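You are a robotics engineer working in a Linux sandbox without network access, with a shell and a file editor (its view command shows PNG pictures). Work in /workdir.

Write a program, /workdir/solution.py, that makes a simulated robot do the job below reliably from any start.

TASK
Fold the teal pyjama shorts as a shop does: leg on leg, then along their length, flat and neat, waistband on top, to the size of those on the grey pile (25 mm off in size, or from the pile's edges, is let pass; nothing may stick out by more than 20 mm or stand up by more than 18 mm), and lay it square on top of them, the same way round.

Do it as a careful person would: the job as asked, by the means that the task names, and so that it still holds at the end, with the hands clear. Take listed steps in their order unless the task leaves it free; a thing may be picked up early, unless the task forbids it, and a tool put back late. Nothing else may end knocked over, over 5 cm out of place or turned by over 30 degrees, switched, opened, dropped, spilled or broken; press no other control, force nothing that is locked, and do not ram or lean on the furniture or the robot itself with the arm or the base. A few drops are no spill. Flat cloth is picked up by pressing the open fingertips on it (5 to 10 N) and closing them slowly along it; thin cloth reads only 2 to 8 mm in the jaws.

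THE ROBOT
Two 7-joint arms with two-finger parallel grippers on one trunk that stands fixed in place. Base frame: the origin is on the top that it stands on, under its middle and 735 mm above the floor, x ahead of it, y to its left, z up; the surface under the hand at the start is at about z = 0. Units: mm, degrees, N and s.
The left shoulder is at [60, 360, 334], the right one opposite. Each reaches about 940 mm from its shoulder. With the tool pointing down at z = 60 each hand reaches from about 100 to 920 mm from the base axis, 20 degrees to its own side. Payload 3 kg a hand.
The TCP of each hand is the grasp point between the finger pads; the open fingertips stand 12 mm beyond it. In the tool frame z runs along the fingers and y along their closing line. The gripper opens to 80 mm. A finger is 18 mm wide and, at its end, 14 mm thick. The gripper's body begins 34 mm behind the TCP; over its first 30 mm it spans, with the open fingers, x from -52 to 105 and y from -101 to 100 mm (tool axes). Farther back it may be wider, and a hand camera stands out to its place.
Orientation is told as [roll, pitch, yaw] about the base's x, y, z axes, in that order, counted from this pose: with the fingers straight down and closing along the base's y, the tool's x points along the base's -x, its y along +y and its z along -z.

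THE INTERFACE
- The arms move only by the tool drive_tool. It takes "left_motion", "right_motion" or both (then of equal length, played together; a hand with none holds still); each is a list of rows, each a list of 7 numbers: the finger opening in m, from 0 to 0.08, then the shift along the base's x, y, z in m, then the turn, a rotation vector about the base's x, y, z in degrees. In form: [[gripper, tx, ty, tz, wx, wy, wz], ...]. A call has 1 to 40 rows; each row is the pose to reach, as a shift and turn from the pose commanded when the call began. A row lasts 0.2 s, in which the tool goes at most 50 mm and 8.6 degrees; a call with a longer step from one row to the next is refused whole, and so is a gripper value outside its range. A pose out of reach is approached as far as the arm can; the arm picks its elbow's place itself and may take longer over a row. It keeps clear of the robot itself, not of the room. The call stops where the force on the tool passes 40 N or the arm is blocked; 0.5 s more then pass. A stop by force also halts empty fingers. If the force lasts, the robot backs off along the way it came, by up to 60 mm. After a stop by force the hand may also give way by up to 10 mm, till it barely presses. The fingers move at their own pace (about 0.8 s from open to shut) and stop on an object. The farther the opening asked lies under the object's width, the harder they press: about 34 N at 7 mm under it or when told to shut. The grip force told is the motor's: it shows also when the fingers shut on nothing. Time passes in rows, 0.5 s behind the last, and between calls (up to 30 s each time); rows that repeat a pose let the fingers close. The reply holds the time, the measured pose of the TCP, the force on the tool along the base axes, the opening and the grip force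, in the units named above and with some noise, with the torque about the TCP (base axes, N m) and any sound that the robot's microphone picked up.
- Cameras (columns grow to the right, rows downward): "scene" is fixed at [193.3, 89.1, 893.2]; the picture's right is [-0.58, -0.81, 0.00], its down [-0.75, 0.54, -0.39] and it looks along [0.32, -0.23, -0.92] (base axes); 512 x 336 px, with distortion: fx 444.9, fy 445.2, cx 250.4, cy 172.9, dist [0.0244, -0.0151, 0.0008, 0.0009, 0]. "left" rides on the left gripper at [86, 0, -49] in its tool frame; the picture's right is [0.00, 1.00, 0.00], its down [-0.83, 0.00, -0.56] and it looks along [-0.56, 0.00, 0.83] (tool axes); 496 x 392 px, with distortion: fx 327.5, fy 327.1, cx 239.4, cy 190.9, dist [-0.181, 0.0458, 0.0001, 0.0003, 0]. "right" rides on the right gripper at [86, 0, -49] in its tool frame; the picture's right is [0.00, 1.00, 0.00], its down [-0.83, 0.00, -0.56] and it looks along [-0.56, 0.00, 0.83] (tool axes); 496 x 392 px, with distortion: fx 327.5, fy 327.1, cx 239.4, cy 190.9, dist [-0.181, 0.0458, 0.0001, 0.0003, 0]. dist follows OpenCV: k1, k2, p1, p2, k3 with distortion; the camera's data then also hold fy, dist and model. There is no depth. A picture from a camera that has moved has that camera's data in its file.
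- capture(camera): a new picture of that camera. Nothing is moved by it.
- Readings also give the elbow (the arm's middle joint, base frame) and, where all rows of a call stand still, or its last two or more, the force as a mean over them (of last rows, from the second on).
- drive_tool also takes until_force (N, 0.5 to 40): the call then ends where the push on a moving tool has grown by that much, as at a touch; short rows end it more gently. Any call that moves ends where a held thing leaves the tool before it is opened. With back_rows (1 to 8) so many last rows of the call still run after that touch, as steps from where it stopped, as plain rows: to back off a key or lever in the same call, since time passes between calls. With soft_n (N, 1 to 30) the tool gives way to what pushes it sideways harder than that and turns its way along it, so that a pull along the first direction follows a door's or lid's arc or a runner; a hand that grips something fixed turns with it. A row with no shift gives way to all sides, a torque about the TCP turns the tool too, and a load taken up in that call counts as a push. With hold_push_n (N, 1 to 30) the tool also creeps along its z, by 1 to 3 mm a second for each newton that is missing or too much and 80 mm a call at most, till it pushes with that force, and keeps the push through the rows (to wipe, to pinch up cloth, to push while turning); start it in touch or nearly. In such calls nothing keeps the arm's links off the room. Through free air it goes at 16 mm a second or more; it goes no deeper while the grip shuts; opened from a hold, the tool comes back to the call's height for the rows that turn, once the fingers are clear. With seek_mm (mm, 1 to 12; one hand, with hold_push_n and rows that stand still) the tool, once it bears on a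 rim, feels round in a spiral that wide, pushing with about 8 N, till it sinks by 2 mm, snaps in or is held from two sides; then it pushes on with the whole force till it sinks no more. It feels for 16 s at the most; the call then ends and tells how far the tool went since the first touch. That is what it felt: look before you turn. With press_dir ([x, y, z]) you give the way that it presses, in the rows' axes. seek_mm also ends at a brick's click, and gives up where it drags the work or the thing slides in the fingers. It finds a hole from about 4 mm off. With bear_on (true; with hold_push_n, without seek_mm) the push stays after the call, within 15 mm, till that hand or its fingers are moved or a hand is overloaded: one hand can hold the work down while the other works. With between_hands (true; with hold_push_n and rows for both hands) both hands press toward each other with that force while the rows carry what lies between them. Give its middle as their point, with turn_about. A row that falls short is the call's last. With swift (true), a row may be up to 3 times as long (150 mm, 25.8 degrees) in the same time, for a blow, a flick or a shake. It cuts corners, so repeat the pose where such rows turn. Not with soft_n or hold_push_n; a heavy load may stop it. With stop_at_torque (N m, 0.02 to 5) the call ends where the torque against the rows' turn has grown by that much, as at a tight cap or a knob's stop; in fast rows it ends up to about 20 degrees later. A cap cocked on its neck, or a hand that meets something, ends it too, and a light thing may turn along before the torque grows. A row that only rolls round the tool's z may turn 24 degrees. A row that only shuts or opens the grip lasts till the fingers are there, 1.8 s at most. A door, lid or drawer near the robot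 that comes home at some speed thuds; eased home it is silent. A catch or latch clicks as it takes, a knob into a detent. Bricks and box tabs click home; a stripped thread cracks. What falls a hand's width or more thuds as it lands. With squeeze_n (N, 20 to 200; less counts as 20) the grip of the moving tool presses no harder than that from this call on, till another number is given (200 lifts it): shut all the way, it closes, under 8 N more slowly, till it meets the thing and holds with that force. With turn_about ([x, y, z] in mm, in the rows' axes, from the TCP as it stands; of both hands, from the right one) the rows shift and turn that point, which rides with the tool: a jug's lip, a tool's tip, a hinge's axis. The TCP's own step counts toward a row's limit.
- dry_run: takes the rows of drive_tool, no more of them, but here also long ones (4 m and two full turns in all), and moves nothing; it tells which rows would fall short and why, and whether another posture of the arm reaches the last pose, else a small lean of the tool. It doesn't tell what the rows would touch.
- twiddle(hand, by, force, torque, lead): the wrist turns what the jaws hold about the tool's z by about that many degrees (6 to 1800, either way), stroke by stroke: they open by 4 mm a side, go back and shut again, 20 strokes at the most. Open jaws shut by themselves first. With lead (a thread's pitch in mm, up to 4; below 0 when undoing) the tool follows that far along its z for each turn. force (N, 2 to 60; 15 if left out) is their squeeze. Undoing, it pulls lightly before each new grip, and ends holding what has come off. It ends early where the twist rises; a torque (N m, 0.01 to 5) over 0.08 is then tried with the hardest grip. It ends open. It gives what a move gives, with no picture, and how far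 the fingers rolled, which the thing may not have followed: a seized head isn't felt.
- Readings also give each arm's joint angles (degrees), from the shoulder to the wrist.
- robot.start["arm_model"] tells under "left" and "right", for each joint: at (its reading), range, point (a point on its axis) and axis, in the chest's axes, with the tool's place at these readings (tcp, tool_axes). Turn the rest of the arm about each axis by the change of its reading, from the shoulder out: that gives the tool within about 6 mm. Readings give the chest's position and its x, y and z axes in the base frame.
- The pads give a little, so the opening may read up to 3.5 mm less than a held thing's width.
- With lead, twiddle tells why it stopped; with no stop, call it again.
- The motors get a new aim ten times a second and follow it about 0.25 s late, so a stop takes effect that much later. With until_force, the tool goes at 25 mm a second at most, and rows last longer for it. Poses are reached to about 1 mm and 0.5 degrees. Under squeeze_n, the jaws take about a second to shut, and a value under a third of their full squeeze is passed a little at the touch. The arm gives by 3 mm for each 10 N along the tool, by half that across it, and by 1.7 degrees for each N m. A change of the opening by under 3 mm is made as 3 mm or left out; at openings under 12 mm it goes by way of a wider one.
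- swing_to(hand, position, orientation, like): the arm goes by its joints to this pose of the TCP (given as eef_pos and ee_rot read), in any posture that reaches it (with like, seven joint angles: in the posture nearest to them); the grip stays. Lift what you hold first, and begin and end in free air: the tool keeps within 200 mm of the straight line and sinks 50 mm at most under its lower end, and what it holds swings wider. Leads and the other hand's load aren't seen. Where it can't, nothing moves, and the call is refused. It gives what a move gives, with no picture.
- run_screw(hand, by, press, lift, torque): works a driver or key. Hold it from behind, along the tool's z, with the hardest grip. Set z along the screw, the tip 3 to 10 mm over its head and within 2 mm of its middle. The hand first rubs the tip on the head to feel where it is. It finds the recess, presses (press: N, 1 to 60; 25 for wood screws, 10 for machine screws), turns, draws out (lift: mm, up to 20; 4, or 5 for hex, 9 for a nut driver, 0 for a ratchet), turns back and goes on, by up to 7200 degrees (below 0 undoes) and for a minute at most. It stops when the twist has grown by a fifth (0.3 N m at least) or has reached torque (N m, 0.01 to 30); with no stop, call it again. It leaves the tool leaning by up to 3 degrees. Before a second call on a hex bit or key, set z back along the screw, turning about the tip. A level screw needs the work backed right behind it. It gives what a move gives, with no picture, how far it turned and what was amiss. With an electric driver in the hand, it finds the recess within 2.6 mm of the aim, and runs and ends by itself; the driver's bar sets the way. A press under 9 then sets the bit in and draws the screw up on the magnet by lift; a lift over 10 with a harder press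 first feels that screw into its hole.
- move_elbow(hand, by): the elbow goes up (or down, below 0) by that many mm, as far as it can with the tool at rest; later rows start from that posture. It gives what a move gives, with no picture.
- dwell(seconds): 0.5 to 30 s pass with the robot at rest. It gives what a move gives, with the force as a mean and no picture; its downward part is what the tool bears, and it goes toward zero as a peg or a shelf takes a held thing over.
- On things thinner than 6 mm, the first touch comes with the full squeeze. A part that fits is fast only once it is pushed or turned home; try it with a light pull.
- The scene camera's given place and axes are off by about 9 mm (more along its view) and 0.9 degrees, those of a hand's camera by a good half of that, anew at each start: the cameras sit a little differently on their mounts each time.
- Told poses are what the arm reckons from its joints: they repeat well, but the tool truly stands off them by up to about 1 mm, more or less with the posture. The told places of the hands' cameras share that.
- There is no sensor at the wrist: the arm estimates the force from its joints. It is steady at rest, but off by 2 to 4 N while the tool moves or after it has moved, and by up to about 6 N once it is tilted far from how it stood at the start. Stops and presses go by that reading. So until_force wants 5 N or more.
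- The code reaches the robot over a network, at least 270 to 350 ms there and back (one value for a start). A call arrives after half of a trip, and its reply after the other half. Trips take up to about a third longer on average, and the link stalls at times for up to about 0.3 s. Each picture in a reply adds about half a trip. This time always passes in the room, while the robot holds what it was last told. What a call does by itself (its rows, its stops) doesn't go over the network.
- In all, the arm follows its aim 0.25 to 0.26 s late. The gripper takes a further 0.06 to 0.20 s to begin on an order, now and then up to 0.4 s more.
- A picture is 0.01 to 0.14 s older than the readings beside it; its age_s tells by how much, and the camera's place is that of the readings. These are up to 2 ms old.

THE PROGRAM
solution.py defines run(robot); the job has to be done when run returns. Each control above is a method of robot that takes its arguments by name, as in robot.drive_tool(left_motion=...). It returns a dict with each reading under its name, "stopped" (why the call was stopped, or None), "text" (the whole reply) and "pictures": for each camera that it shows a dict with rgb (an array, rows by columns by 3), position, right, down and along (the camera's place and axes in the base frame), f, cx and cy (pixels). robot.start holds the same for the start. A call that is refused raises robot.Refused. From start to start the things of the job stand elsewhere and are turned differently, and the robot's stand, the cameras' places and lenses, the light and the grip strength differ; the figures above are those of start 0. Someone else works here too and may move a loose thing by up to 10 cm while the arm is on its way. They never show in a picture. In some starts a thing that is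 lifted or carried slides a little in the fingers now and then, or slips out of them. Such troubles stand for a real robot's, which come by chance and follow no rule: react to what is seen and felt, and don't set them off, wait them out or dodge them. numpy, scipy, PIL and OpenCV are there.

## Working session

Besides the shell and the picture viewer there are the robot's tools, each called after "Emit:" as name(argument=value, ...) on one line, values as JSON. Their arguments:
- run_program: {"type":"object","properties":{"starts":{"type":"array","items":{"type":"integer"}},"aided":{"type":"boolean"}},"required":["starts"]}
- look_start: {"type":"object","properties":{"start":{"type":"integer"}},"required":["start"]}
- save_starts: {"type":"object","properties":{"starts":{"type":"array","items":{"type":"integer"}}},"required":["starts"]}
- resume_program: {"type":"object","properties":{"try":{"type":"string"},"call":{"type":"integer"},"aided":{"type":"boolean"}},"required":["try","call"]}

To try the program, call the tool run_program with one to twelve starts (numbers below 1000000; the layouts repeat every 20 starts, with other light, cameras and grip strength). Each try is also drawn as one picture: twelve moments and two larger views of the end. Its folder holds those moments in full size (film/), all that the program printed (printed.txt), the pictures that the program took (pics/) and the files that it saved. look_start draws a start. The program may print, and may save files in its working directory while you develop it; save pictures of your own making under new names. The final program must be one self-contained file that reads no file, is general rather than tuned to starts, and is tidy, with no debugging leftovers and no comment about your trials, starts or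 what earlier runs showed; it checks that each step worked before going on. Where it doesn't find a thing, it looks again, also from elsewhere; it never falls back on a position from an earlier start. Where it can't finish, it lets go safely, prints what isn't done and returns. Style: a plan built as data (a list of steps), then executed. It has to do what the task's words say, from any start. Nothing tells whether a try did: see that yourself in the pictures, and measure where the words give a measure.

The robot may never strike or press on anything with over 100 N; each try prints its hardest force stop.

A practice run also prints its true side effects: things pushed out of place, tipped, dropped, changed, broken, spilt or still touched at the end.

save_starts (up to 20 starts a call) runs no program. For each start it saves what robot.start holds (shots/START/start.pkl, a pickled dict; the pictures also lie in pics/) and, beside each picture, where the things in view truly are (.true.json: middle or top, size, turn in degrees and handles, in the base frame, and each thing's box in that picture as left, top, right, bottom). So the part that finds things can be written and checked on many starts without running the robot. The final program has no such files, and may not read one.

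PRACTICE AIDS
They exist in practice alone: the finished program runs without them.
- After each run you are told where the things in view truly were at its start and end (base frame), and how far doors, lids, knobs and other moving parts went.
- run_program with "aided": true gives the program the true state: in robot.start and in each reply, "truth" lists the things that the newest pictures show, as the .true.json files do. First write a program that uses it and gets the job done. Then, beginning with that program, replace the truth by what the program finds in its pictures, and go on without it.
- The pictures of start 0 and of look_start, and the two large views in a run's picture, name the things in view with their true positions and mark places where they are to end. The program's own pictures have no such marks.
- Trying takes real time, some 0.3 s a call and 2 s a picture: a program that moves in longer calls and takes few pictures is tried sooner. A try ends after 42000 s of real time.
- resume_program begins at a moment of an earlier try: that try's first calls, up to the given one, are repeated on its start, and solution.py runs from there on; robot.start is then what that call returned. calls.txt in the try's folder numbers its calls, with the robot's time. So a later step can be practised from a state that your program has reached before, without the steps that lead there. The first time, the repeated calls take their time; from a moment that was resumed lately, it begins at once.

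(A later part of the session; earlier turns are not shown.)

```bash
cd /workdir && cat src/a_motion.py && cat src/c_job.py
```

```text
"""Fold the teal shorts leg on leg, then across, and lay them on the grey pile.

Lengths are in mm and angles in degrees, in the base frame. On a garment, u runs
from the waistband along the legs and v runs to the left.
"""
from collections import namedtuple
from itertools import permutations

import cv2
import numpy as np
from scipy.ndimage import map_coordinates
from scipy.optimize import least_squares
from scipy.spatial import cKDTree
from scipy.spatial.transform import Rotation
from scipy.stats import theilslopes

HANDS = ("left", "right")
SIDE = {"left": 1, "right": -1}
UP = np.array([0.0, 0.0, 1.0])

TIP = 12.0              # fingertips beyond the TCP
FINGER_THICK = 14.0
FINGER_WIDE = 18.0
OPEN = 80.0
CAMERA = np.array([-86.0, 0.0, 49.0])   # hand camera from the TCP, hand unturned
ELBOW_OUT = 430.0
ROW_TURN = 7.5
MAX_ROWS = 40

Pose = namedtuple("Pose", "tip rot grip")   # the point between the fingertips, turn, opening


class Failed(Exception):
    """A step did not come out as it should."""


# ---------------------------------------------------------------- geometry

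def turn(roll=0.0, pitch=0.0, yaw=0.0):
    return Rotation.from_euler("xyz", [roll, pitch, yaw], degrees=True)


def blend(a, b, t):
    swing = (b.rot * a.rot.inv()).as_rotvec()
    return Pose(a.tip + (b.tip - a.tip) * t, Rotation.from_rotvec(swing * t) * a.rot,
                a.grip + (b.grip - a.grip) * t)


def shifted(pose, by):
    return pose._replace(tip=pose.tip + by)


def lowest(pose):
    """Height of the fingers' lowest corner."""
    return pose.tip[2] - np.abs(pose.rot.as_matrix()[2, :2]) @ [FINGER_WIDE / 2, FINGER_THICK + pose.grip / 2]


def resting(pose, z):
    return shifted(pose, (z - lowest(pose)) * UP)


def camera_pose(place, yaw):
    """The pose that has the hand's camera at `place`, looking down."""
    rot = turn(0, 24, yaw)
    return Pose(place - rot.apply(CAMERA + TIP * UP), rot, OPEN)


class Frame(namedtuple("Frame", "origin yaw")):
    """Axes u, v lying on the table."""

    def way(self, u, v, z=0.0):
        return turn(yaw=self.yaw).apply([u, v, z])

    def point(self, u, v, z=0.0):
        return np.r_[self.origin, 0.0] + self.way(u, v, z)

    def local(self, xy):
        return (np.asarray(xy)[..., :2] - self.origin) @ turn(yaw=self.yaw).as_matrix()[:2, :2]


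# ---------------------------------------------------------------- the arms

class Arms:
    """Moves the hands through absolute poses and keeps the newest readings."""

    def __init__(self, robot):
        self.robot = robot
        self.now = robot.start
        self.grip = {h: min(OPEN, self.width(h)) for h in HANDS}

    def width(self, hand):
        return self.now[hand + "_width"]

    def pose(self, hand):
        rot = turn(*self.now[hand + "_ee_rot"])
        return Pose(self.now[hand + "_eef_pos"] - rot.apply(TIP * UP), rot, self.grip[hand])

    def rows(self, hand, poses):
        tcp, back = np.array(self.now[hand + "_eef_pos"]), self.pose(hand).rot.inv()
        return [np.r_[np.clip(p.grip, 0, OPEN) / 1000, (p.tip + p.rot.apply(TIP * UP) - tcp) / 1000,
                      (p.rot * back).as_rotvec(degrees=True)].tolist() for p in poses]

    def reaches(self, **paths):
        reply = self.robot.dry_run(**{h + "_motion": self.rows(h, p) for h, p in paths.items()})
        return "fall short" not in reply["text"]

    def play(self, paths, **options):
        """One row for each pose. Returns what cut the move short, or None."""
        for first in range(0, len(next(iter(paths.values()))), MAX_ROWS):
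            part = {h: p[first:first + MAX_ROWS] for h, p in paths.items()}
            self.now = self.robot.drive_tool(**{h + "_motion": self.rows(h, p) for h, p in part.items()}, **options)
            self.grip.update({h: p[-1].grip for h, p in part.items()})
            if self.now["stopped"]:
                return self.now["stopped"]
            if "out of reach" in self.now["text"]:
                return "a pose is out of reach"
        return None

    def move(self, pace=40.0, ease=False, **ways):
        """Take the hands through their waypoints together, at about `pace` mm a row."""
        ways = {h: [self.pose(h)] + ([w] if isinstance(w, Pose) else list(w)) for h, w in ways.items()}
        cost = np.max([[max(np.linalg.norm(b.tip - a.tip) / pace, abs(b.grip - a.grip) / pace,
                            np.degrees((b.rot * a.rot.inv()).magnitude()) / ROW_TURN, 1e-3)
                        for a, b in zip(w, w[1:])] for w in ways.values()], axis=0)
        marks = np.r_[0, np.cumsum(cost)]
        ramp = np.arange(1, 7) / 7 if ease else []
        steps = np.r_[ramp, np.ones(max(1, int(np.ceil(marks[-1])) - len(ramp))), ramp[::-1]]
        places = np.interp(np.cumsum(steps) / steps.sum() * marks[-1], marks, np.arange(len(marks)))
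        legs = np.minimum(places.astype(int), len(cost) - 1)
        trouble = self.play({h: [blend(w[i], w[i + 1], s - i) for i, s in zip(legs, places)]
                             for h, w in ways.items()})
        if trouble and any(np.linalg.norm(self.pose(h).tip - w[-1].tip) > 6 for h, w in ways.items()):
            raise Failed(trouble)

    def feel(self, *hands, rows=6):
        """Let the hands sink till they bear lightly, ease off, and give the heights of what they met."""
        self.play({h: [self.pose(h)] * rows for h in hands}, hold_push_n=4, press_dir=[0, 0, -1])
        heights = {h: lowest(self.pose(h)._replace(grip=self.width(h))) for h in hands}
        self.move(**{h: shifted(self.pose(h), 1.6 * UP) for h in hands})
        return heights

    def raise_elbows(self):
        """Bring back an elbow that has drifted out to the side, where it could meet the room."""
        for hand in HANDS:
            if self.now[hand + "_elbow"][1] * SIDE[hand] > ELBOW_OUT:
                self.now = self.robot.move_elbow(hand=hand, by=150)


# ---------------------------------------------------------------- the job

K = dict(p1=32, z1=17, wipe=30, o1=16, rise=0.44, mid=0, yl=0, d1=28, g1=7, r1=2.0, f1=7, short_waist=10, short_hem=16, hover=0.4, dl=48, dr=34, rl=4.4, rr=6.0, tilt=35, tilt_end=35, taut=3, nose=28,
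         over=22, back=22, lay_z=21, pitch_r=0, drag_z=16, pat=1, bow=0.35, fwd=7)
CLOTH_Z = 11.0
WORKPLACE = Frame(np.array([450.0, -70.0]), 0.0)
PILE_SIDE = np.array([490.0, 490.0])
SURVEY = [(-110, 220, 470, -20), (0, 270, 500, 65), (150, 220, 470, 150)]


class Bite(namedtuple("Bite", "edge side depth gap rise")):
    """A pinch at a cloth's edge. The inner finger stays `depth` inside it, `rise` over the support;
    the outer one starts `gap` outside, toward `side` of v, and skims the support as it closes."""

    def pose(self, shut, z):
        grip = (self.depth + self.gap) * (1 - shut)
        tilt = np.degrees(np.arcsin(self.rise / (FINGER_THICK + max(grip, 10))))
        pose = Pose(self.edge.point(0, -self.side * (self.depth - max(grip, 5) / 2)),
                    turn(-self.side * tilt, 0, self.edge.yaw), max(grip, 5))
        return resting(pose, z)._replace(grip=grip)


class Job:
    def __init__(self, robot):
        self.robot = robot
        self.arms = Arms(robot)
        self.mounts = {h: np.zeros(6) for h in HANDS}
        self.pile_z = 30.0

    def view(self, hand):
        return View(self.robot.capture(camera=hand)["pictures"][hand], self.mounts[hand])

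    def look(self, **poses):
        self.arms.move(**poses)
        return [self.view(h) for h in poses]

    def find_shorts(self):
        views = []
        for u, v, z, yaw in SURVEY:
            views += self.look(**{h: camera_pose(WORKPLACE.point(u, SIDE[h] * v, z), -SIDE[h] * yaw) for h in HANDS})
        calibrate(views, list(self.mounts.values()), CLOTH_Z)
        self.spread = teal_patch(views, CLOTH_Z).outline
        self.shorts, _ = mirror_frame(self.spread)
        self.length = bounds(self.spread, self.shorts)[1][0]

    def pinch_corners(self):
        arms, frame = self.arms, self.shorts

        def bite(u, yaw, rise):
            edge = frame.point(u, edge_at(self.spread, frame, u, -1))[:2]
            return Bite(Frame(edge, frame.yaw + yaw), 1 if yaw else -1, K["d1"], 7, rise)

        arms.move(left=Pose(frame.point(140, -60, 260), turn(yaw=frame.yaw - 90), OPEN),
                  right=Pose(frame.point(self.length - 80, -280, 330), turn(yaw=60), OPEN))
        choices = [bite(u, yaw, 3.6) for u in range(25, 100, 10) for yaw in (0, -180)]
        waist = next(b for b in choices if arms.reaches(left=[shifted(b.pose(0, z), frame.way(-8, 0)) for z in (120, 7)]))
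        bites = {"left": waist, "right": bite(self.length - 45, 0, K["r1"])}
        self.held = {h: frame.local(b.edge.origin)[0] for h, b in bites.items()}
        self.yaws = {h: b.edge.yaw for h, b in bites.items()}
        arms.move(left=arms.pose("left")._replace(rot=waist.pose(0, 0).rot))
        self.grasp(bites, 7, {"left": 1.2, "right": 1.2})

    def fold_legs(self):
        arms, frame = self.arms, self.shorts
        paths, wipes, self.rolls = {}, {}, []
        for hand, u in self.held.items():
            start = arms.pose(hand)
            short = K["short_waist"] if hand == "left" else K["short_hem"]
            v = -frame.local(start.tip)[1] - short
            for roll in (-30, -20, -10, 0, 10):
                rot = turn(roll) * turn(0, -K["p1"] if hand == "right" else 0, self.yaws[hand])
                end = resting(Pose(frame.point(u + K["fwd"] * (hand == "right"), v), rot, 0), K["z1"])
                wipe = resting(shifted(end, frame.way(0, K["wipe"]))._replace(grip=K["o1"]), K["z1"] - 2)
                if arms.reaches(**{hand: [shifted(wipe, frame.way(0, 6, z)) for z in (50, 0)]}):
                    break
            self.rolls.append(roll)
            wipes[hand] = wipe
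            rise = K["rise"] * np.linalg.norm(end.tip - start.tip)
            paths[hand] = []
            for a in np.linspace(0, np.pi, 31)[1:]:
                pose = blend(start, end, (1 - np.cos(a)) / 2)
                paths[hand].append(Pose(pose.tip + rise * np.sin(a) * UP, turn(-K["mid"] * np.sin(a) ** 2) * pose.rot, 0))
        for a, b in ((0, 2), (2, 30)):
            arms.play({h: p[a:b] for h, p in paths.items()})
        arms.move(pace=6, **{h: resting(p[-1]._replace(grip=K["o1"]), K["z1"]) for h, p in paths.items()})
        arms.move(pace=10, **wipes)
        arms.move(pace=20, **{h: shifted(p, 50 * UP) for h, p in wipes.items()})

    def check_half(self):
        frame = self.shorts
        self.arms.move(right=Pose(frame.point(380, -150, 330), turn(), OPEN))
        self.arms.move(left=Pose(frame.point(230, 170, 250), turn(yaw=-60), OPEN))
        self.arms.raise_elbows()
        views = self.look(left=camera_pose(frame.point(self.length / 2, 170, 560), -90),
                          right=camera_pose(frame.point(self.length / 2, -260, 450), 0))
        self.half = teal_patch(views[:1], CLOTH_Z + 3).outline

    def find_pile(self):
        arms = self.arms
        views = self.look(left=camera_pose(np.r_[PILE_SIDE, 560], -90))
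        middle = grey_patch(views, self.pile_z).outline.mean(axis=0)
        views += self.look(left=camera_pose(np.r_[middle - [15, 60], 540], 0))
        arms.move(left=Pose(np.r_[middle, self.pile_z + 25], turn(), 30))
        self.pile_z = arms.feel("left", rows=18)["left"]
        arms.move(left=Pose(np.r_[middle, self.pile_z + 120], turn(), 30))
        self.grey = grey_patch(views, self.pile_z - 2).outline
        self.pile = folded_frame(self.grey)
        self.size = bounds(self.grey, self.pile)[1]

    def scoop(self, bites, floor):
        arms = self.arms
        arms.move(**{h: b.pose(0, floor + 70) for h, b in bites.items()})
        arms.move(pace=25, **{h: b._replace(rise=1.4 * b.rise).pose(0, floor + 3) for h, b in bites.items()})
        floors = arms.feel(*bites)
        count = int(min(b.depth + b.gap for b in bites.values()) / 3.4) + 1
        paths = {h: [b.pose(t, floors[h] + K["hover"]) for t in np.linspace(0, 1, count)] for h, b in bites.items()}
        if arms.play(paths):
            arms.move(pace=4, **{h: p[-1] for h, p in paths.items()})

    def grasp(self, bites, floor, least):
        arms = self.arms
        for attempt in range(3):
            self.scoop(bites, floor)
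            bites = {h: b._replace(depth=b.depth + 4) for h, b in bites.items() if arms.width(h) < least[h]}
            if not bites:
                return
            print(" RETRY", {h: arms.width(h) for h in bites}, file=OUT)
            arms.move(**{h: shifted(arms.pose(h), 5 * UP)._replace(grip=25) for h in bites})
        raise Failed("no cloth")

    def take_fold_line(self):
        frame, u = self.shorts, self.size[0] - K["nose"]
        edges = {h: frame._replace(origin=frame.point(u, edge_at(self.half, frame, u, SIDE[h]))[:2]) for h in HANDS}
        self.grasp({"left": Bite(edges["left"], 1, K["dl"], 8, K["rl"]), "right": Bite(edges["right"], -1, K["dr"], 8 + K["dl"] - K["dr"], K["rr"])}, 7, {"left": 3.2, "right": 3.2})

    def bar(self, frame, u, v, z, tilt, pitch=0):
        return {"right": Pose(frame.point(u, v, z), turn(tilt, -pitch, frame.yaw), 0),
                "left": Pose(frame.point(u, v + self.span, z), turn(-tilt, 0, frame.yaw), 0)}

    def carry(self, bars, **how):
        self.arms.move(**how, **{h: [b[h] for b in bars] for h in HANDS})

    def lift(self):
        frame = self.shorts
        (u, v), (_, far) = (frame.local(self.arms.pose(h).tip) for h in ("right", "left"))
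        self.span = far - v + K["taut"]
        self.carry([self.bar(frame, u, v, 90, 8), self.bar(frame, u, v, 230, 10), self.bar(frame, u, v + 20, 320, min(K["tilt"], 35))], pace=25, ease=True)
        self.arms.raise_elbows()

    def lay(self):
        arms, pile, hang = self.arms, self.pile, self.size[0] - K["nose"]
        v, z = K["over"], self.pile_z
        way = pile.way(0.62, 0.785)
        for short in range(0, 200, 8):
            frame = pile._replace(origin=pile.origin - (short - 8) * way[:2])
            if arms.reaches(**{h: [p] for h, p in self.bar(frame, hang, v, z + K["lay_z"], K["tilt_end"], K["pitch_r"]).items()}):
                break
        frame = pile._replace(origin=pile.origin - short * way[:2])
        for u in range(-K["back"], 100, 10):
            if arms.reaches(**{h: [self.bar(frame, a, v, z + b, K["tilt"])[h] for a, b in ((120, 290), (u - 6, 290), (u - 6, hang))] for h in HANDS}):
                break
        self.short, self.u0 = short, u
        self.rest = short * way
        self.carry([self.bar(frame, u + 70, v - 60, z + 290, K["tilt"]), self.bar(frame, u, v, z + 290, K["tilt"])], pace=22, ease=True)
        self.robot.dwell(seconds=1.0)
        bars = []
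        for t in np.linspace(0, 1, 9):
            ahead, down = (t + K["bow"] * (f - t) for f in (np.sin(t * np.pi / 2), 1 - np.cos(t * np.pi / 2)))
            bars.append(self.bar(frame, u + (hang - u) * ahead, v, z + hang + (K["lay_z"] - hang) * down,
                                 K["tilt"] + (K["tilt_end"] - K["tilt"]) * down, K["pitch_r"] * down))
        self.carry(bars, pace=22, ease=True)

    def let_go(self, hand):
        arms, out = self.arms, self.pile.way(0, SIDE[hand])
        pose = arms.pose(hand)._replace(grip=36)
        arms.move(pace=12, **{hand: shifted(pose, 12 * out + 4 * UP)})
        arms.move(pace=18, **{hand: shifted(pose, 65 * out + 42 * UP)})

    def draw_home(self):
        arms = self.arms
        self.let_go("right")
        pose = arms.pose("left")
        low = shifted(pose, (K["drag_z"] - K["lay_z"]) * UP)
        arms.move(pace=10, left=[low, shifted(low, self.rest)])
        self.let_go("left")
        arms.move(left=shifted(arms.pose("left"), 150 * UP), right=Pose(self.shorts.point(300, -100, 250), turn(), OPEN))

    def check_pile(self):
        views = self.look(left=camera_pose(self.pile.point(*self.size / 2, 560), 0))
        self.folded = teal_patch(views, self.pile_z + 10).outline

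    def pat(self):
        arms, pile, z = self.arms, self.pile, self.pile_z
        local = pile.local(self.folded)
        low, high = local.min(axis=0), local.max(axis=0)
        u = high[0] - 30
        right, left = (edge_at(self.folded, pile, u, s) for s in (-1, 1))
        spots = [(np.max(local[np.abs(local[:, 1] - v) < 5, 0]) - 20, v, 10) for v in np.linspace(left - 28, right + 28, 8)]
        spots += [(a, edge_at(self.folded, pile, a, -1) + 28, h) for a, h in zip(np.linspace(u - 25, low[0] + 25, 6), (11, 10, 9, 8, 7, 6))]
        spots += [(low[0] + 25, edge_at(self.folded, pile, low[0] + 25, 1) - 28, 6)]
        spots += [(a, edge_at(self.folded, pile, a, 1) - 35, 9) for a in (u - 70, u - 30)]
        rot = turn(yaw=pile.yaw)
        arms.move(left=Pose(pile.point(*spots[0][:2], z + 60), rot, 30))
        for a, v, h in spots:
            path = [Pose(pile.point(a, v, z + k), rot, 30) for k in (48, h + 8, h, h, 48)]
            if arms.reaches(left=path):
                arms.move(left=path[0])
                arms.play({"left": path[1:]})
            else:
                print("skip pat", round(a), round(v))


PLAN = [Job.find_shorts, Job.pinch_corners, Job.fold_legs, Job.check_half, Job.find_pile, Job.take_fold_line,
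        Job.lift, Job.lay, Job.draw_home, Job.check_pile, Job.pat, Job.check_pile]
```

```bash
cd /workdir && cat src/b_vision.py && cat src/dev.py build.py outs.sh lg.sh last.sh
```

```text
# ---------------------------------------------------------------- seeing

MAP_CORNER = np.array([60.0, -700.0])   # the table is mapped at 1 mm a cell from here
MAP_SIZE = (840, 1560)
CLEAR_SLOPE = 0.21                      # lower in a hand's picture, its fingers are in the way
MOUNT_DOUBT = np.r_[[4.0] * 3, [np.radians(0.5)] * 3]
TEAL = 0.10


def tealness(rgb):
    return (rgb[..., 1] - rgb[..., 0]) / (rgb[..., 1] + rgb[..., 0] + 10)


def blueness(rgb):
    return (rgb[..., 2] - rgb[..., 0]) / (rgb[..., 2] + rgb[..., 0] + 10)


def biggest_outline(mask):
    """Border cells (column, row) of the mask's largest patch, thin links cut."""
    mask = cv2.morphologyEx(mask.astype(np.uint8), cv2.MORPH_OPEN, np.ones((5, 5), np.uint8))
    borders = cv2.findContours(mask, cv2.RETR_EXTERNAL, cv2.CHAIN_APPROX_NONE)[0]
    return max(borders, key=cv2.contourArea)[:, 0] if borders else np.zeros((0, 2), np.int32)


class View:
    """A hand camera's picture. `mount` is that camera's shift and turn off its told place."""

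    def __init__(self, picture, mount):
        self.rgb = cv2.GaussianBlur(picture["rgb"].astype(np.float32), (0, 0), 0.8)
        self.mount = mount
        self.told_place = np.array(picture["position"], float)
        self.told_axes = np.array([picture["right"], picture["down"], picture["along"]], float)
        self.focal = np.array([picture["f"], picture.get("fy", picture["f"])])
        self.middle = np.array([picture["cx"], picture["cy"]])
        self.dist = np.array(picture.get("dist", np.zeros(5)), float)

    def camera(self):
        return (self.told_place + self.mount[:3] @ self.told_axes,
                Rotation.from_rotvec(self.mount[3:]).as_matrix() @ self.told_axes)

    def clear(self, pixels, margin=3):
        limit = [self.rgb.shape[1], self.middle[1] + CLEAR_SLOPE * self.focal[1]]
        return np.all((pixels > margin) & (pixels < np.subtract(limit, margin + 1)), axis=-1)

    def project(self, xy, z):
        place, axes = self.camera()
        ray = (xy - place[:2]) @ axes[:, :2].T + (z - place[2]) * axes[:, 2]
        x, y = (np.clip(ray[..., i] / np.maximum(ray[..., 2], 1), -1.5, 1.5) for i in (0, 1))
        k1, k2, p1, p2, k3 = self.dist
        r = x * x + y * y
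        gain = 1 + r * (k1 + r * (k2 + r * k3)) + 2 * (p1 * y + p2 * x)
        return np.stack([x * gain + p2 * r, y * gain + p1 * r], axis=-1) * self.focal + self.middle

    def unproject(self, pixels, z):
        place, axes = self.camera()
        flat = cv2.undistortPointsIter(((pixels - self.middle) / self.focal)[:, None], np.eye(3), self.dist,
                                       None, None, (cv2.TERM_CRITERIA_COUNT, 15, 0))[:, 0]
        rays = flat @ axes[:2] + axes[2]
        return place[:2] + rays[:, :2] * (z - place[2]) / rays[:, 2:]


def calibrate(views, mounts, z):
    """Adjust the mounts so that all views agree on the outline of the teal cloth at height z."""
    edges, fields = {}, {}
    for view in views:
        border = biggest_outline(tealness(view.rgb) > TEAL)
        if view.clear(border).sum() > 100:
            inside = cv2.fillPoly(np.zeros(view.rgb.shape[:2], np.uint8), [border], 1)
            inner, outer = (cv2.distanceTransform(m, cv2.DIST_L2, cv2.DIST_MASK_PRECISE) for m in (inside, 1 - inside))
            edges[view] = border[view.clear(border)][::3]
            fields[view] = cv2.GaussianBlur(outer - inner + inside, (0, 0), 1.0).astype(float)
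    pairs = [(a, b, b.clear(b.project(a.unproject(edges[a], z), z), margin=20)) for a, b in permutations(edges, 2)]

    def misfit(values):
        for mount, value in zip(mounts, values.reshape(-1, 6)):
            mount[:] = value * MOUNT_DOUBT
        points = {view: view.unproject(edge, z) for view, edge in edges.items()}
        gaps = [map_coordinates(fields[b], b.project(points[a][shared], z).T[::-1], order=1, mode="nearest")
                for a, b, shared in pairs]
        return np.concatenate([3 * values] + [gap / (1 + gap ** 2) ** 0.25 for gap in gaps])

    misfit(least_squares(misfit, np.zeros(6 * len(mounts)), max_nfev=30).x)


def table_map(views, z):
    """The plane at height z from above, each cell mostly from the view that looks straightest at it."""
    cells = np.moveaxis(np.indices(MAP_SIZE), 0, -1) + MAP_CORNER
    total, weights = np.zeros(MAP_SIZE + (3,)), np.zeros(MAP_SIZE)
    for view in views:
        place, pixels = view.camera()[0], view.project(cells, z)
        weight = view.clear(pixels) / (1 + np.sum((cells - place[:2]) ** 2, axis=-1) / (place[2] - z) ** 2) ** 8
        total += weight[..., None] * cv2.remap(view.rgb, pixels.astype(np.float32), None, cv2.INTER_LINEAR)
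        weights += weight
    return (total / np.maximum(weights, 1e-30)[..., None]).astype(np.float32), weights > 0


class Patch:
    """The largest patch of a mask on the table map."""

    def __init__(self, mask, seen):
        border = biggest_outline(mask)
        self.area = cv2.contourArea(border) if len(border) else 0.0
        self.outline = border[:, ::-1] + MAP_CORNER
        well_seen = cv2.erode(seen.astype(np.uint8), np.ones((9, 9), np.uint8))
        self.found = self.area > 100 ** 2
        self.whole = self.found and bool(well_seen[border[:, 1], border[:, 0]].all())


def teal_patch(views, z):
    rgb, seen = table_map(views, z)
    return Patch(tealness(rgb) > TEAL, seen)


def grey_patch(views, z):
    """The lit top of the pile: the widest stretch of the coolest grey, which wood and floor lack."""
    rgb, seen = table_map(views, z)
    rgb = cv2.GaussianBlur(rgb, (0, 0), 1.0)
    blue, light = cv2.medianBlur(blueness(rgb), 5), rgb.mean(axis=-1)
    grey = seen & (np.abs(tealness(rgb)) < 0.08) & (np.abs(blue) < 0.2)
    wide = cv2.erode(grey.astype(np.uint8), np.ones((121, 121), np.uint8), borderValue=0) > 0
    seed = np.unravel_index(np.argmax(np.where(wide, cv2.blur(blue, (121, 121)), -1)), MAP_SIZE)
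    own_blue, own_light = (cv2.blur(layer, (121, 121))[seed] for layer in (blue, light))
    alike = grey & (blue > own_blue - 0.04) & (light > 0.68 * own_light) & wide.any()
    core = cv2.erode(alike.astype(np.uint8), np.ones((7, 7), np.uint8))
    return Patch(cv2.dilate(core, np.ones((15, 15), np.uint8)), seen)   # colours bleed across the rim


def mirror_frame(outline):
    """Axes of the spread shorts: from the middle of the waist edge along their line of symmetry."""
    tree, middle = cKDTree(outline), outline.mean(axis=0)

    def misfit(values):
        frame = Frame(middle + [0, values[0]], values[1])
        mirrored = outline[::6] - 2 * frame.local(outline[::6])[:, 1:] * frame.way(0, 1)[:2]
        return tree.query(mirrored)[0]

    fit = min((least_squares(misfit, [1.0, yaw], loss="soft_l1") for yaw in (-20.0, 1.0, 20.0)), key=lambda f: f.cost)
    frame = Frame(middle + [0, fit.x[0]], fit.x[1])
    u = frame.local(outline)[:, 0]
    return frame._replace(origin=frame.point(np.median(u[u < u.min() + 20]), 0)[:2]), float(np.mean(fit.fun))


def edge_at(outline, frame, u, side):
    """v of the outline's left (side 1) or right (side -1) edge at u."""
    local = frame.local(outline)
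    return side * np.max(side * local[np.abs(local[:, 0] - u) < 5, 1], initial=-1e4)


def straight_edge(outline, frame, axis, side, start, end):
    """Line (slope, offset) of the outline's edge at the low (-1) or high (1) end of an axis."""
    local = frame.local(outline)
    stations = np.arange(start, end, 4.0)
    reach = np.array([side * np.max(side * local[np.abs(local[:, 1 - axis] - s) < 2, axis], initial=-1e4)
                      for s in stations])
    return theilslopes(reach, stations)[:2]


def bounds(outline, frame):
    local = frame.local(outline)
    return local.min(axis=0), local.max(axis=0)


def folded_frame(outline):
    """Axes of folded shorts: from the corner where the waist edge meets the long fold."""
    frame = Frame(np.zeros(2), (cv2.minAreaRect(outline.astype(np.float32))[2] + 45) % 90 - 45)
    low, high = bounds(outline, frame)
    slope, _ = straight_edge(outline, frame, 0, -1, low[1] + 20, (low[1] + high[1]) / 2 + 20)
    frame = frame._replace(yaw=frame.yaw - np.degrees(np.arctan(slope)))
    return frame._replace(origin=frame.point(*bounds(outline, frame)[0])[:2])


# ---- dev harness
import pickle, sys, traceback
def tr(o):
    for t in o.get('truth') or []:
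        if 'teal' in t['name']: return t
def I(a): return ' '.join(','.join('%.0f'%x for x in r) for r in np.atleast_2d(a))
class Spy:
    def __init__(s,r): s.r=r; s.start=r.start; s.Refused=r.Refused; s.log=open('log.txt','w'); s.truth=None; s.n=0; s.step=''; s.all=None
    def __getattr__(s,name):
        def f(**k):
            o=getattr(s.r,name)(**k)
            if name!='dry_run': s.n+=1
            if name=='capture':
                s.truth=tr(o) or s.truth; s.all=o.get('truth')
                if tr(o): print(s.n,s.step,'cap',k['camera'],I(s.truth['own_corners']),'top',s.truth['top_z'],file=s.log)
            elif name=='dry_run': print('   dry',o['text'][:200].replace('\n',' '),file=s.log)
            else:
                print(s.n,s.step,name,'t',o['clock'],(o['stopped'] or '')[:90],*['| %s %.0f %.0f %.1f r %.0f %.0f %.0f f %.0f %.0f %.0f w %.1f e %.0f'%(h[0],*o[h+'_eef_pos'],*o[h+'_ee_rot'],*o[h+'_contact_force'],o[h+'_width'],o[h+'_elbow'][1]) for h in HANDS],file=s.log)
                if o['stopped'] and 'until_force' not in k: print('  STOP',s.n,s.step,o['stopped'][:70],file=OUT)
                if 'out of reach' in o['text']: i=o['text'].index('out of reach'); print('  REACH',s.n,s.step,o['text'][max(i-30,0):i+90].replace('\n',' '),file=OUT)
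            s.log.flush(); OUT.flush()
            return o
        return f
def run(robot):
    global OUT
    OUT=open('out.txt','w')
    r=Spy(robot); j=Job(r)
    lay=min(LAYOUTS,key=lambda n:np.linalg.norm(np.subtract(LAYOUTS[n],robot.start['left_eef_pos']))) if STATE is None else STATE['lay']
    K.update(VARY.get('all',{})); K.update(VARY.get(lay,{})); print('K',VARY.get(lay,{}),file=OUT)
    if STATE: j.__dict__.update(STATE['job']); j.arms.grip=STATE['grip']
    try:
      for k,st in enumerate(PLAN):
        if STATE and k<=STATE['k']: continue
        if k>LAST: break
        r.step=name=st.__name__; st(j); t=r.truth
        pickle.dump(dict(k=k,lay=lay,n=r.n,grip=j.arms.grip,job={a:(('F',*b) if isinstance(b,Frame) else b) for a,b in j.__dict__.items() if a not in('robot','arms')}),open('state%d.pkl'%k,'wb'))
        if name in('pinch_corners','take_fold_line','lift','lay'): print(' ',name,r.n,'w',[j.arms.width(h) for h in HANDS],I([j.held['left']]) if name[0]=='p' else (j.short,j.u0) if name=='lay' else '',end='',file=OUT)
        if name in('take_fold_line','lift','lay'): r.capture(camera='left')
        if name=='check_half' and t:
            c=j.shorts.local(t['own_corners']); print(' half',r.n,j.rolls,'hem',I(c[0]-c[1]),'waist',I(c[3]-c[2]),'low',I(c[1:3]),'top',t['top_z'],'fold',I([edge_at(j.half,j.shorts,u,-1) for u in(25,250)]),file=OUT)
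        if name=='check_pile' and t:
            c=j.pile.local(t['own_corners']); print('\n  pile',r.n,'box',I(bounds(j.folded,j.pile)),'hemU,hemL,wL,wU',I(c),'neck',I(j.pile.local(t['neck'])),'top',t['top_z'],'z %.1f'%j.pile_z,end='',file=OUT)
    except Exception as e: print(' EXC',r.step,r.n,repr(e),[f.lineno for f in traceback.extract_tb(e.__traceback__)],file=OUT)
    OUT.close()
import sys,pickle,base64
# usage: build.py "VARY dict" [last step] [state file]
s=''.join(open('src/'+f).read() for f in('a_motion.py','b_vision.py','c_job.py','dev.py'))
L={n:list(pickle.load(open(f'shots/{n}/start.pkl','rb'))['left_eef_pos']) for n in range(20)}
s+='\nLAYOUTS=%r\nVARY=%s\nLAST=%s\nSTATE=None\n'%({n:[float(x) for x in v] for n,v in L.items()},sys.argv[1] if len(sys.argv)>1 else '{}',sys.argv[2] if len(sys.argv)>2 else 99)
if len(sys.argv)>3:
    s+='import base64\nSTATE=pickle.loads(base64.b64decode(%r))\nSTATE["job"]={a:(Frame(*b[1:]) if isinstance(b,tuple) and isinstance(b[0],str) else b) for a,b in STATE["job"].items()}\n'%base64.b64encode(open(sys.argv[3],'rb').read())
open('solution.py','w').write(s)
cd /workdir; date; p=$(ls -d runs/* | tail -1 | cut -d_ -f1); for d in $(ls -dv ${p}_*); do echo "${d#*start} $(cat $d/out.txt)"; done
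if [ -n "$1" ]; then for d in $(ls -dv ${p}_*); do ls $d/pics/*$1.png | tail -${2:-1} | head -${3:-1}; done | xargs python3 mont.py; fi
# usage: lg.sh rundir pattern [hand l|r]
grep -v -e dry -e ' cap ' $1/log.txt | grep -E "$2" | sed 's/ [a-z_]* drive_tool//; s/stopped in row \([0-9]*\)[^|]*/STOP\1 /' | awk -F'|' -v h=$3 '{print $1 (h!="r"?$2:"") (h!="l"?$3:"")}'
cd /workdir; date; d=$(ls -d runs/* | tail -1); python3 mont.py $(ls $d/pics/*.png | tail -${1:-6})
```

View /workdir/start0/pics/000_scene.png

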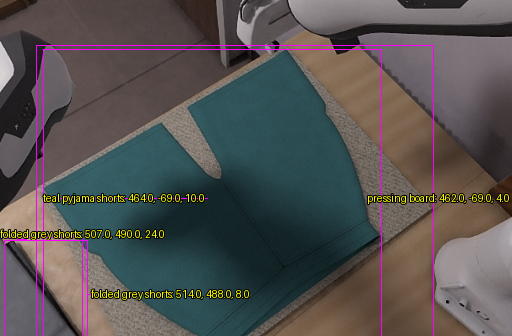

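```bash
cd /workdir && ls runs | tail -30 | tr '\n' ' ' && ls runs/025_start10 runs/025_start10/film && cat runs/025_start*/out.txt && cat shots/0/pics/000_scene.true.json | head -c 3000; cat mont.py
```

```text
020_start18 020_start2 020_start3 020_start6 020_start8 021_start0 022_start0 022_start1 022_start10 022_start13 022_start14 022_start16 022_start18 022_start2 022_start3 022_start4 022_start6 022_start8 023_start3 024_start0 024_start10 024_start14 024_start16 024_start3 024_start6 025_start0 025_start10 025_start16 025_start3 025_start8 runs/025_start10:
calls.txt
film
film.png
log.txt
out.txt
pics
printed.txt
solution.py
state0.pkl
state1.pkl
state2.pkl
state3.pkl
state4.pkl
state5.pkl
state6.pkl

runs/025_start10/film:
00_0s.png
01_12s.png
02_17s.png
03_36s.png
04_53s.png
05_60s.png
06_74s.png
07_80s.png
08_93s.png
09_109s.png
10_119s.png
11_127s.png
K {}
  STOP 16 pinch_corners stopped in row 10 (right hand): the held thing left the tool; the comm
 RETRY {'right': 0.0}
  STOP 23 pinch_corners stopped in row 11 (right hand): the held thing left the tool; the comm
 RETRY {'right': 0.0}
  STOP 30 pinch_corners stopped in row 12 (right hand): the held thing left the tool; the comm
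  pinch_corners 31 w [7.6, 1.6] 25 half 41 [-30, 10] hem 3,-29 waist 6,-4 low 478,319 -0,199 top 37.0 fold 6,14
  STOP 52 take_fold_line stopped in row 4 (left hand): the force on the tool passed its limit a
  STOP 54 take_fold_line stopped in row 16 (right hand): the held thing left the tool; the comm
  take_fold_line 55 w [3.8, 4.6]   lift 57 w [2.4, 4.6]   lay 61 w [2.4, 4.4] (56, -22)
  pile 70 box -57,-122 265,248 hemU,hemL,wL,wU 57,240 82,-81 -61,43 4,174 neck -8,-16 top 79.0 z 34.4K {'dl': 26, 'dr': 22, 'tilt': 55, 'tilt_end': 45, 'mid': 25}
  pinch_corners 16 w [4.3, 6.5] 25 half 26 [-30, 10] hem -5,-6 waist 2,-2 low 479,318 -1,199 top 37.0 fold 10,18
  STOP 37 take_fold_line stopped in row 5 (right hand): the force on the tool passed its limit 
 RETRY {'left': 2.5}
  take_fold_line 45 w [3.2, 4.0]   lift 47 w [2.5, 3.6]   STOP 51 lay stopped in row 25 (left hand): the force on the tool passed its limit 
 EXC lay 51 Failed('stopped in row 25 (left hand): the force on the tool passed its limit at 40 N (the readings are from after the stop); the commanded pose is now the measured one') [570, 490, 460, 133]
K {'dl': 40, 'dr': 26, 'tilt': 55, 'tilt_end': 45, 'taut': 10}
  pinch_corners 16 w [7.7, 1.9] 25 half 26 [-30, 10] hem -1,-18 waist 5,-3 low 478,318 -1,199 top 41.0 fold 10,18
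  STOP 39 take_fold_line stopped in row 14 (left hand): the held thing left the tool; the comma
 RETRY {'left': 2.6, 'right': 2.6}
 RETRY {'left': 2.6, 'right': 2.6}
  take_fold_line 52 w [4.6, 3.8]   lift 55 w [4.2, 2.6]   lay 59 w [3.8, 2.6] (0, -22)
  pile 68 box -30,-87 279,293 hemU,hemL,wL,wU 90,288 115,-75 -6,43 12,171 neck 22,-6 top 86.0 z 49.3K {'dl': 32, 'dr': 26, 'tilt': 55, 'tilt_end': 45}
  pinch_corners 16 w [9.0, 1.9] 25  REACH 23 check_half 88.2, 370.8, 633.9] left hand out of reach, approached as far as the arm can: row 5 (row 5: joint 5, 6 at its end (1 is 
 EXC check_half 23 Failed('a pose is out of reach') [570, 411, 133]
K {'dl': 32, 'dr': 26, 'mid': 25}
  pinch_corners 16 w [8.8, 2.0] 25  REACH 23 check_half 29.9, 257.9, 636.0] left hand out of reach, approached as far as the arm can: row 12 (row 12: joint 5, 6 at its end (1 i
 EXC check_half 23 Failed('a pose is out of reach') [570, 411, 133]
{"time_s": 0.0, "things": [{"name": "teal pyjama shorts", "centre": [464.0, -69.0, 10.0], "corners": [[708.0, 244.0, 13.0], [227.0, 135.0, 14.0], [219.0, -258.0, 18.0], [696.0, -391.0, 13.0]], "top_z": 25.0, "own_corners": [[696.0, -391.0, 13.0], [708.0, 244.0, 13.0], [227.0, 135.0, 14.0], [219.0, -258.0, 18.0]], "lies_open": 1.0, "neck": [222.0, -64.0, 9.0], "box": [43, 49, 381, 348]}, {"name": "pressing board", "centre": [462.0, -69.0, 4.0], "size": [660.0, 510.0, 7.0], "yaw": 89.0, "tilt": 0, "foot_top_z": [0.0, 7.0], "box": [36, 45, 433, 348]}, {"name": "folded grey shorts", "centre": [507.0, 490.0, 24.0], "size": [317.0, 278.0, 16.0], "yaw": 97.0, "tilt": 0, "foot_top_z": [16.0, 32.0], "box": [-18, 237, 82, 348]}, {"name": "folded grey shorts", "centre": [514.0, 488.0, 8.0], "size": [317.0, 278.0, 16.0], "yaw": 95.0, "tilt": 0, "foot_top_z": [-3.0, 18.0],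 "box": [4, 240, 87, 348]}]}import sys,glob,cv2,numpy as np,os
def mont(fs,out='/workdir/pics/m.png',cols=3,w=496,h=392):
    ims=[]
    for f in fs:
        m=cv2.imread(f); s=min(w/m.shape[1],h/m.shape[0]); m=cv2.resize(m,None,fx=s,fy=s,interpolation=cv2.INTER_AREA)[:h,:w]
        c=np.zeros((h,w,3),'u1'); c[:m.shape[0],:m.shape[1]]=m
        ims.append(cv2.putText(c,f.replace('runs/','').replace('pics/','')[:-4],(3,14),0,.45,(0,255,255),1))
    while len(ims)%cols: ims.append(ims[0]*0)
    cv2.imwrite(out,np.vstack([np.hstack(ims[i:i+cols]) for i in range(0,len(ims),cols)]))
if __name__=='__main__':
    fs=[f for f in sys.argv[1:] if '/000_' not in f]
    n=len(fs)
    if n<=6: mont(fs,cols=min(n,3) if n!=4 else 2)
    elif n<=16: mont(fs,cols=4,w=372,h=294)
    else: mont(fs,cols=5,w=310,h=245)
```

View /workdir/runs/025_start0/film.png

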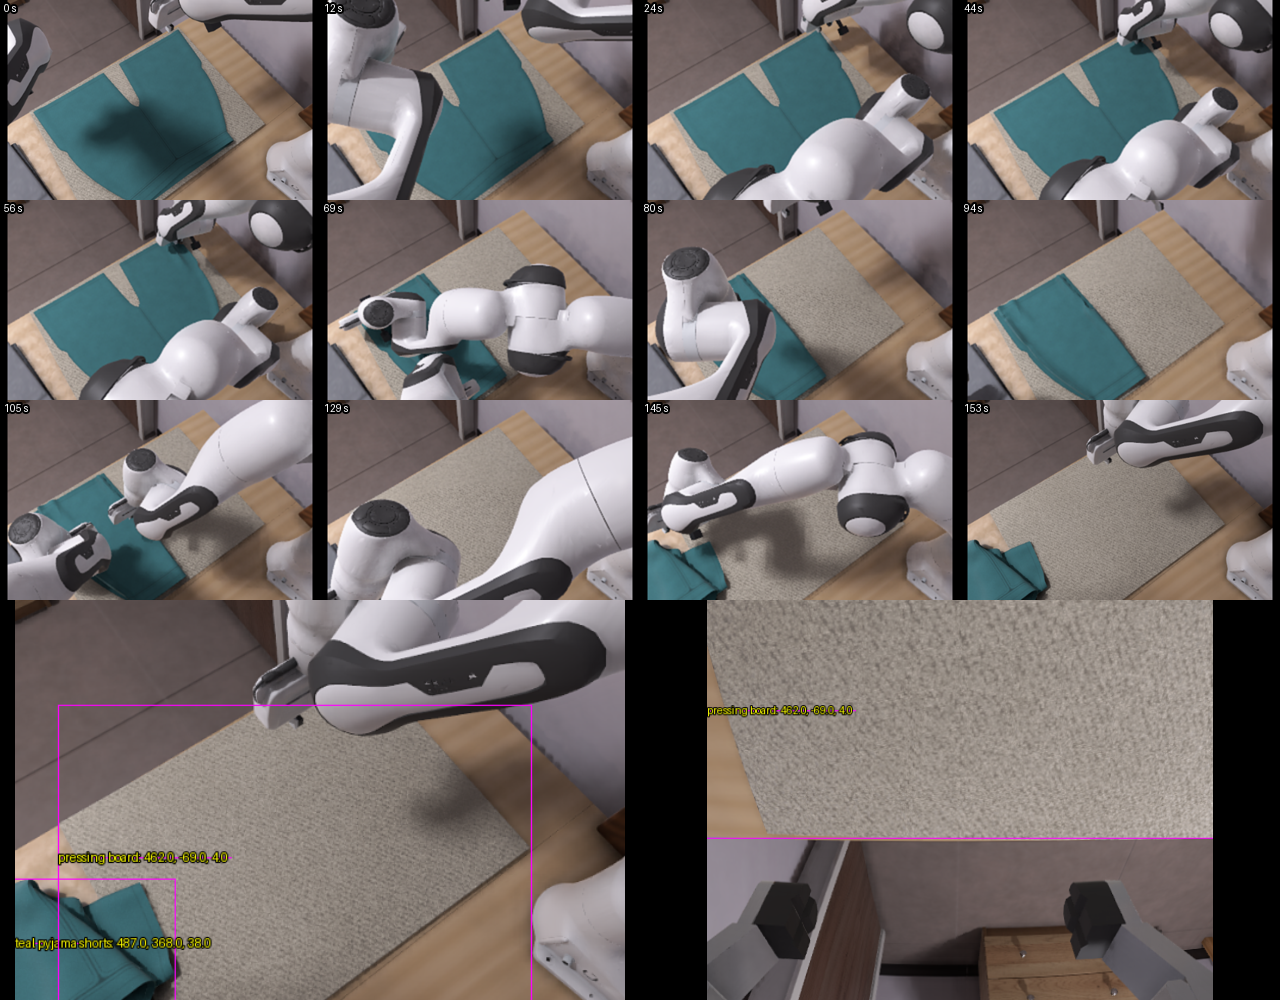

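```bash
cd /workdir && ls runs/025_start10/pics runs/025_start16/pics | tr '\n' ' '; ls; ls runs | head -24 | tr '\n' ' '; cat runs/025_start10/calls.txt | cut -c1-150 | sed -n 24,40p
```

```text
runs/025_start10/pics: 000_left.json 000_left.png 000_right.json 000_right.png 000_scene.json 000_scene.png 002_left.json 002_left.png 003_right.json 003_right.png 006_left.json 006_left.png 007_right.json 007_right.png 009_left.json 009_left.png 010_right.json 010_right.png 040_left.json 040_left.png 041_right.json 041_right.png 044_left.json 044_left.png 046_left.json 046_left.png 067_left.json 067_left.png 070_left.json 070_left.png  runs/025_start16/pics: 000_left.json 000_left.png 000_right.json 000_right.png 000_scene.json 000_scene.png 002_left.json 002_left.png 003_right.json 003_right.png 006_left.json 006_left.png 007_right.json 007_right.png 009_left.json 009_left.png 010_right.json 010_right.png 041_left.json 041_left.png 042_right.json 042_right.png 045_left.json 045_left.png 047_left.json 047_left.png 078_left.json 078_left.png 082_left.json 082_left.png 090_left.json 090_left.png 099_left.json 099_left.png base.py
build.py
e1.py
e10.py
e2.py
e3.py
e4.py
e5.py
e6.py
e7.py
e8.py
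e9.py
k3.py
kin.py
kin2.py
last.sh
lg.sh
lib0.py
mock.py
mont.py
outs.sh
pics
runs
shots
solution.py
src
start0
v1.py
v2.py
002_start0 003_start0 004_start0 005_start0 006_start0 007_start0 008_start0 009_start0 010_start0 011_start0 012_start0 013_start0 014_start0 015_start0 016_start0 017_start0 018_start0 018_start10 018_start13 018_start14 018_start16 018_start18 018_start3 018_start8 24 40.0 s drive_tool
25 47.6 s drive_tool
26 49.6 s drive_tool
27 51.8 s drive_tool
28 53.3 s drive_tool
29 57.1 s drive_tool
30 59.9 s drive_tool
31 62.0 s drive_tool
32 62.3 s capture
33 62.9 s capture
34 66.3 s drive_tool
35 66.7 s capture
36 70.5 s drive_tool
37 70.9 s capture
38 74.2 s drive_tool
39 78.7 s drive_tool
40 79.8 s drive_tool
```

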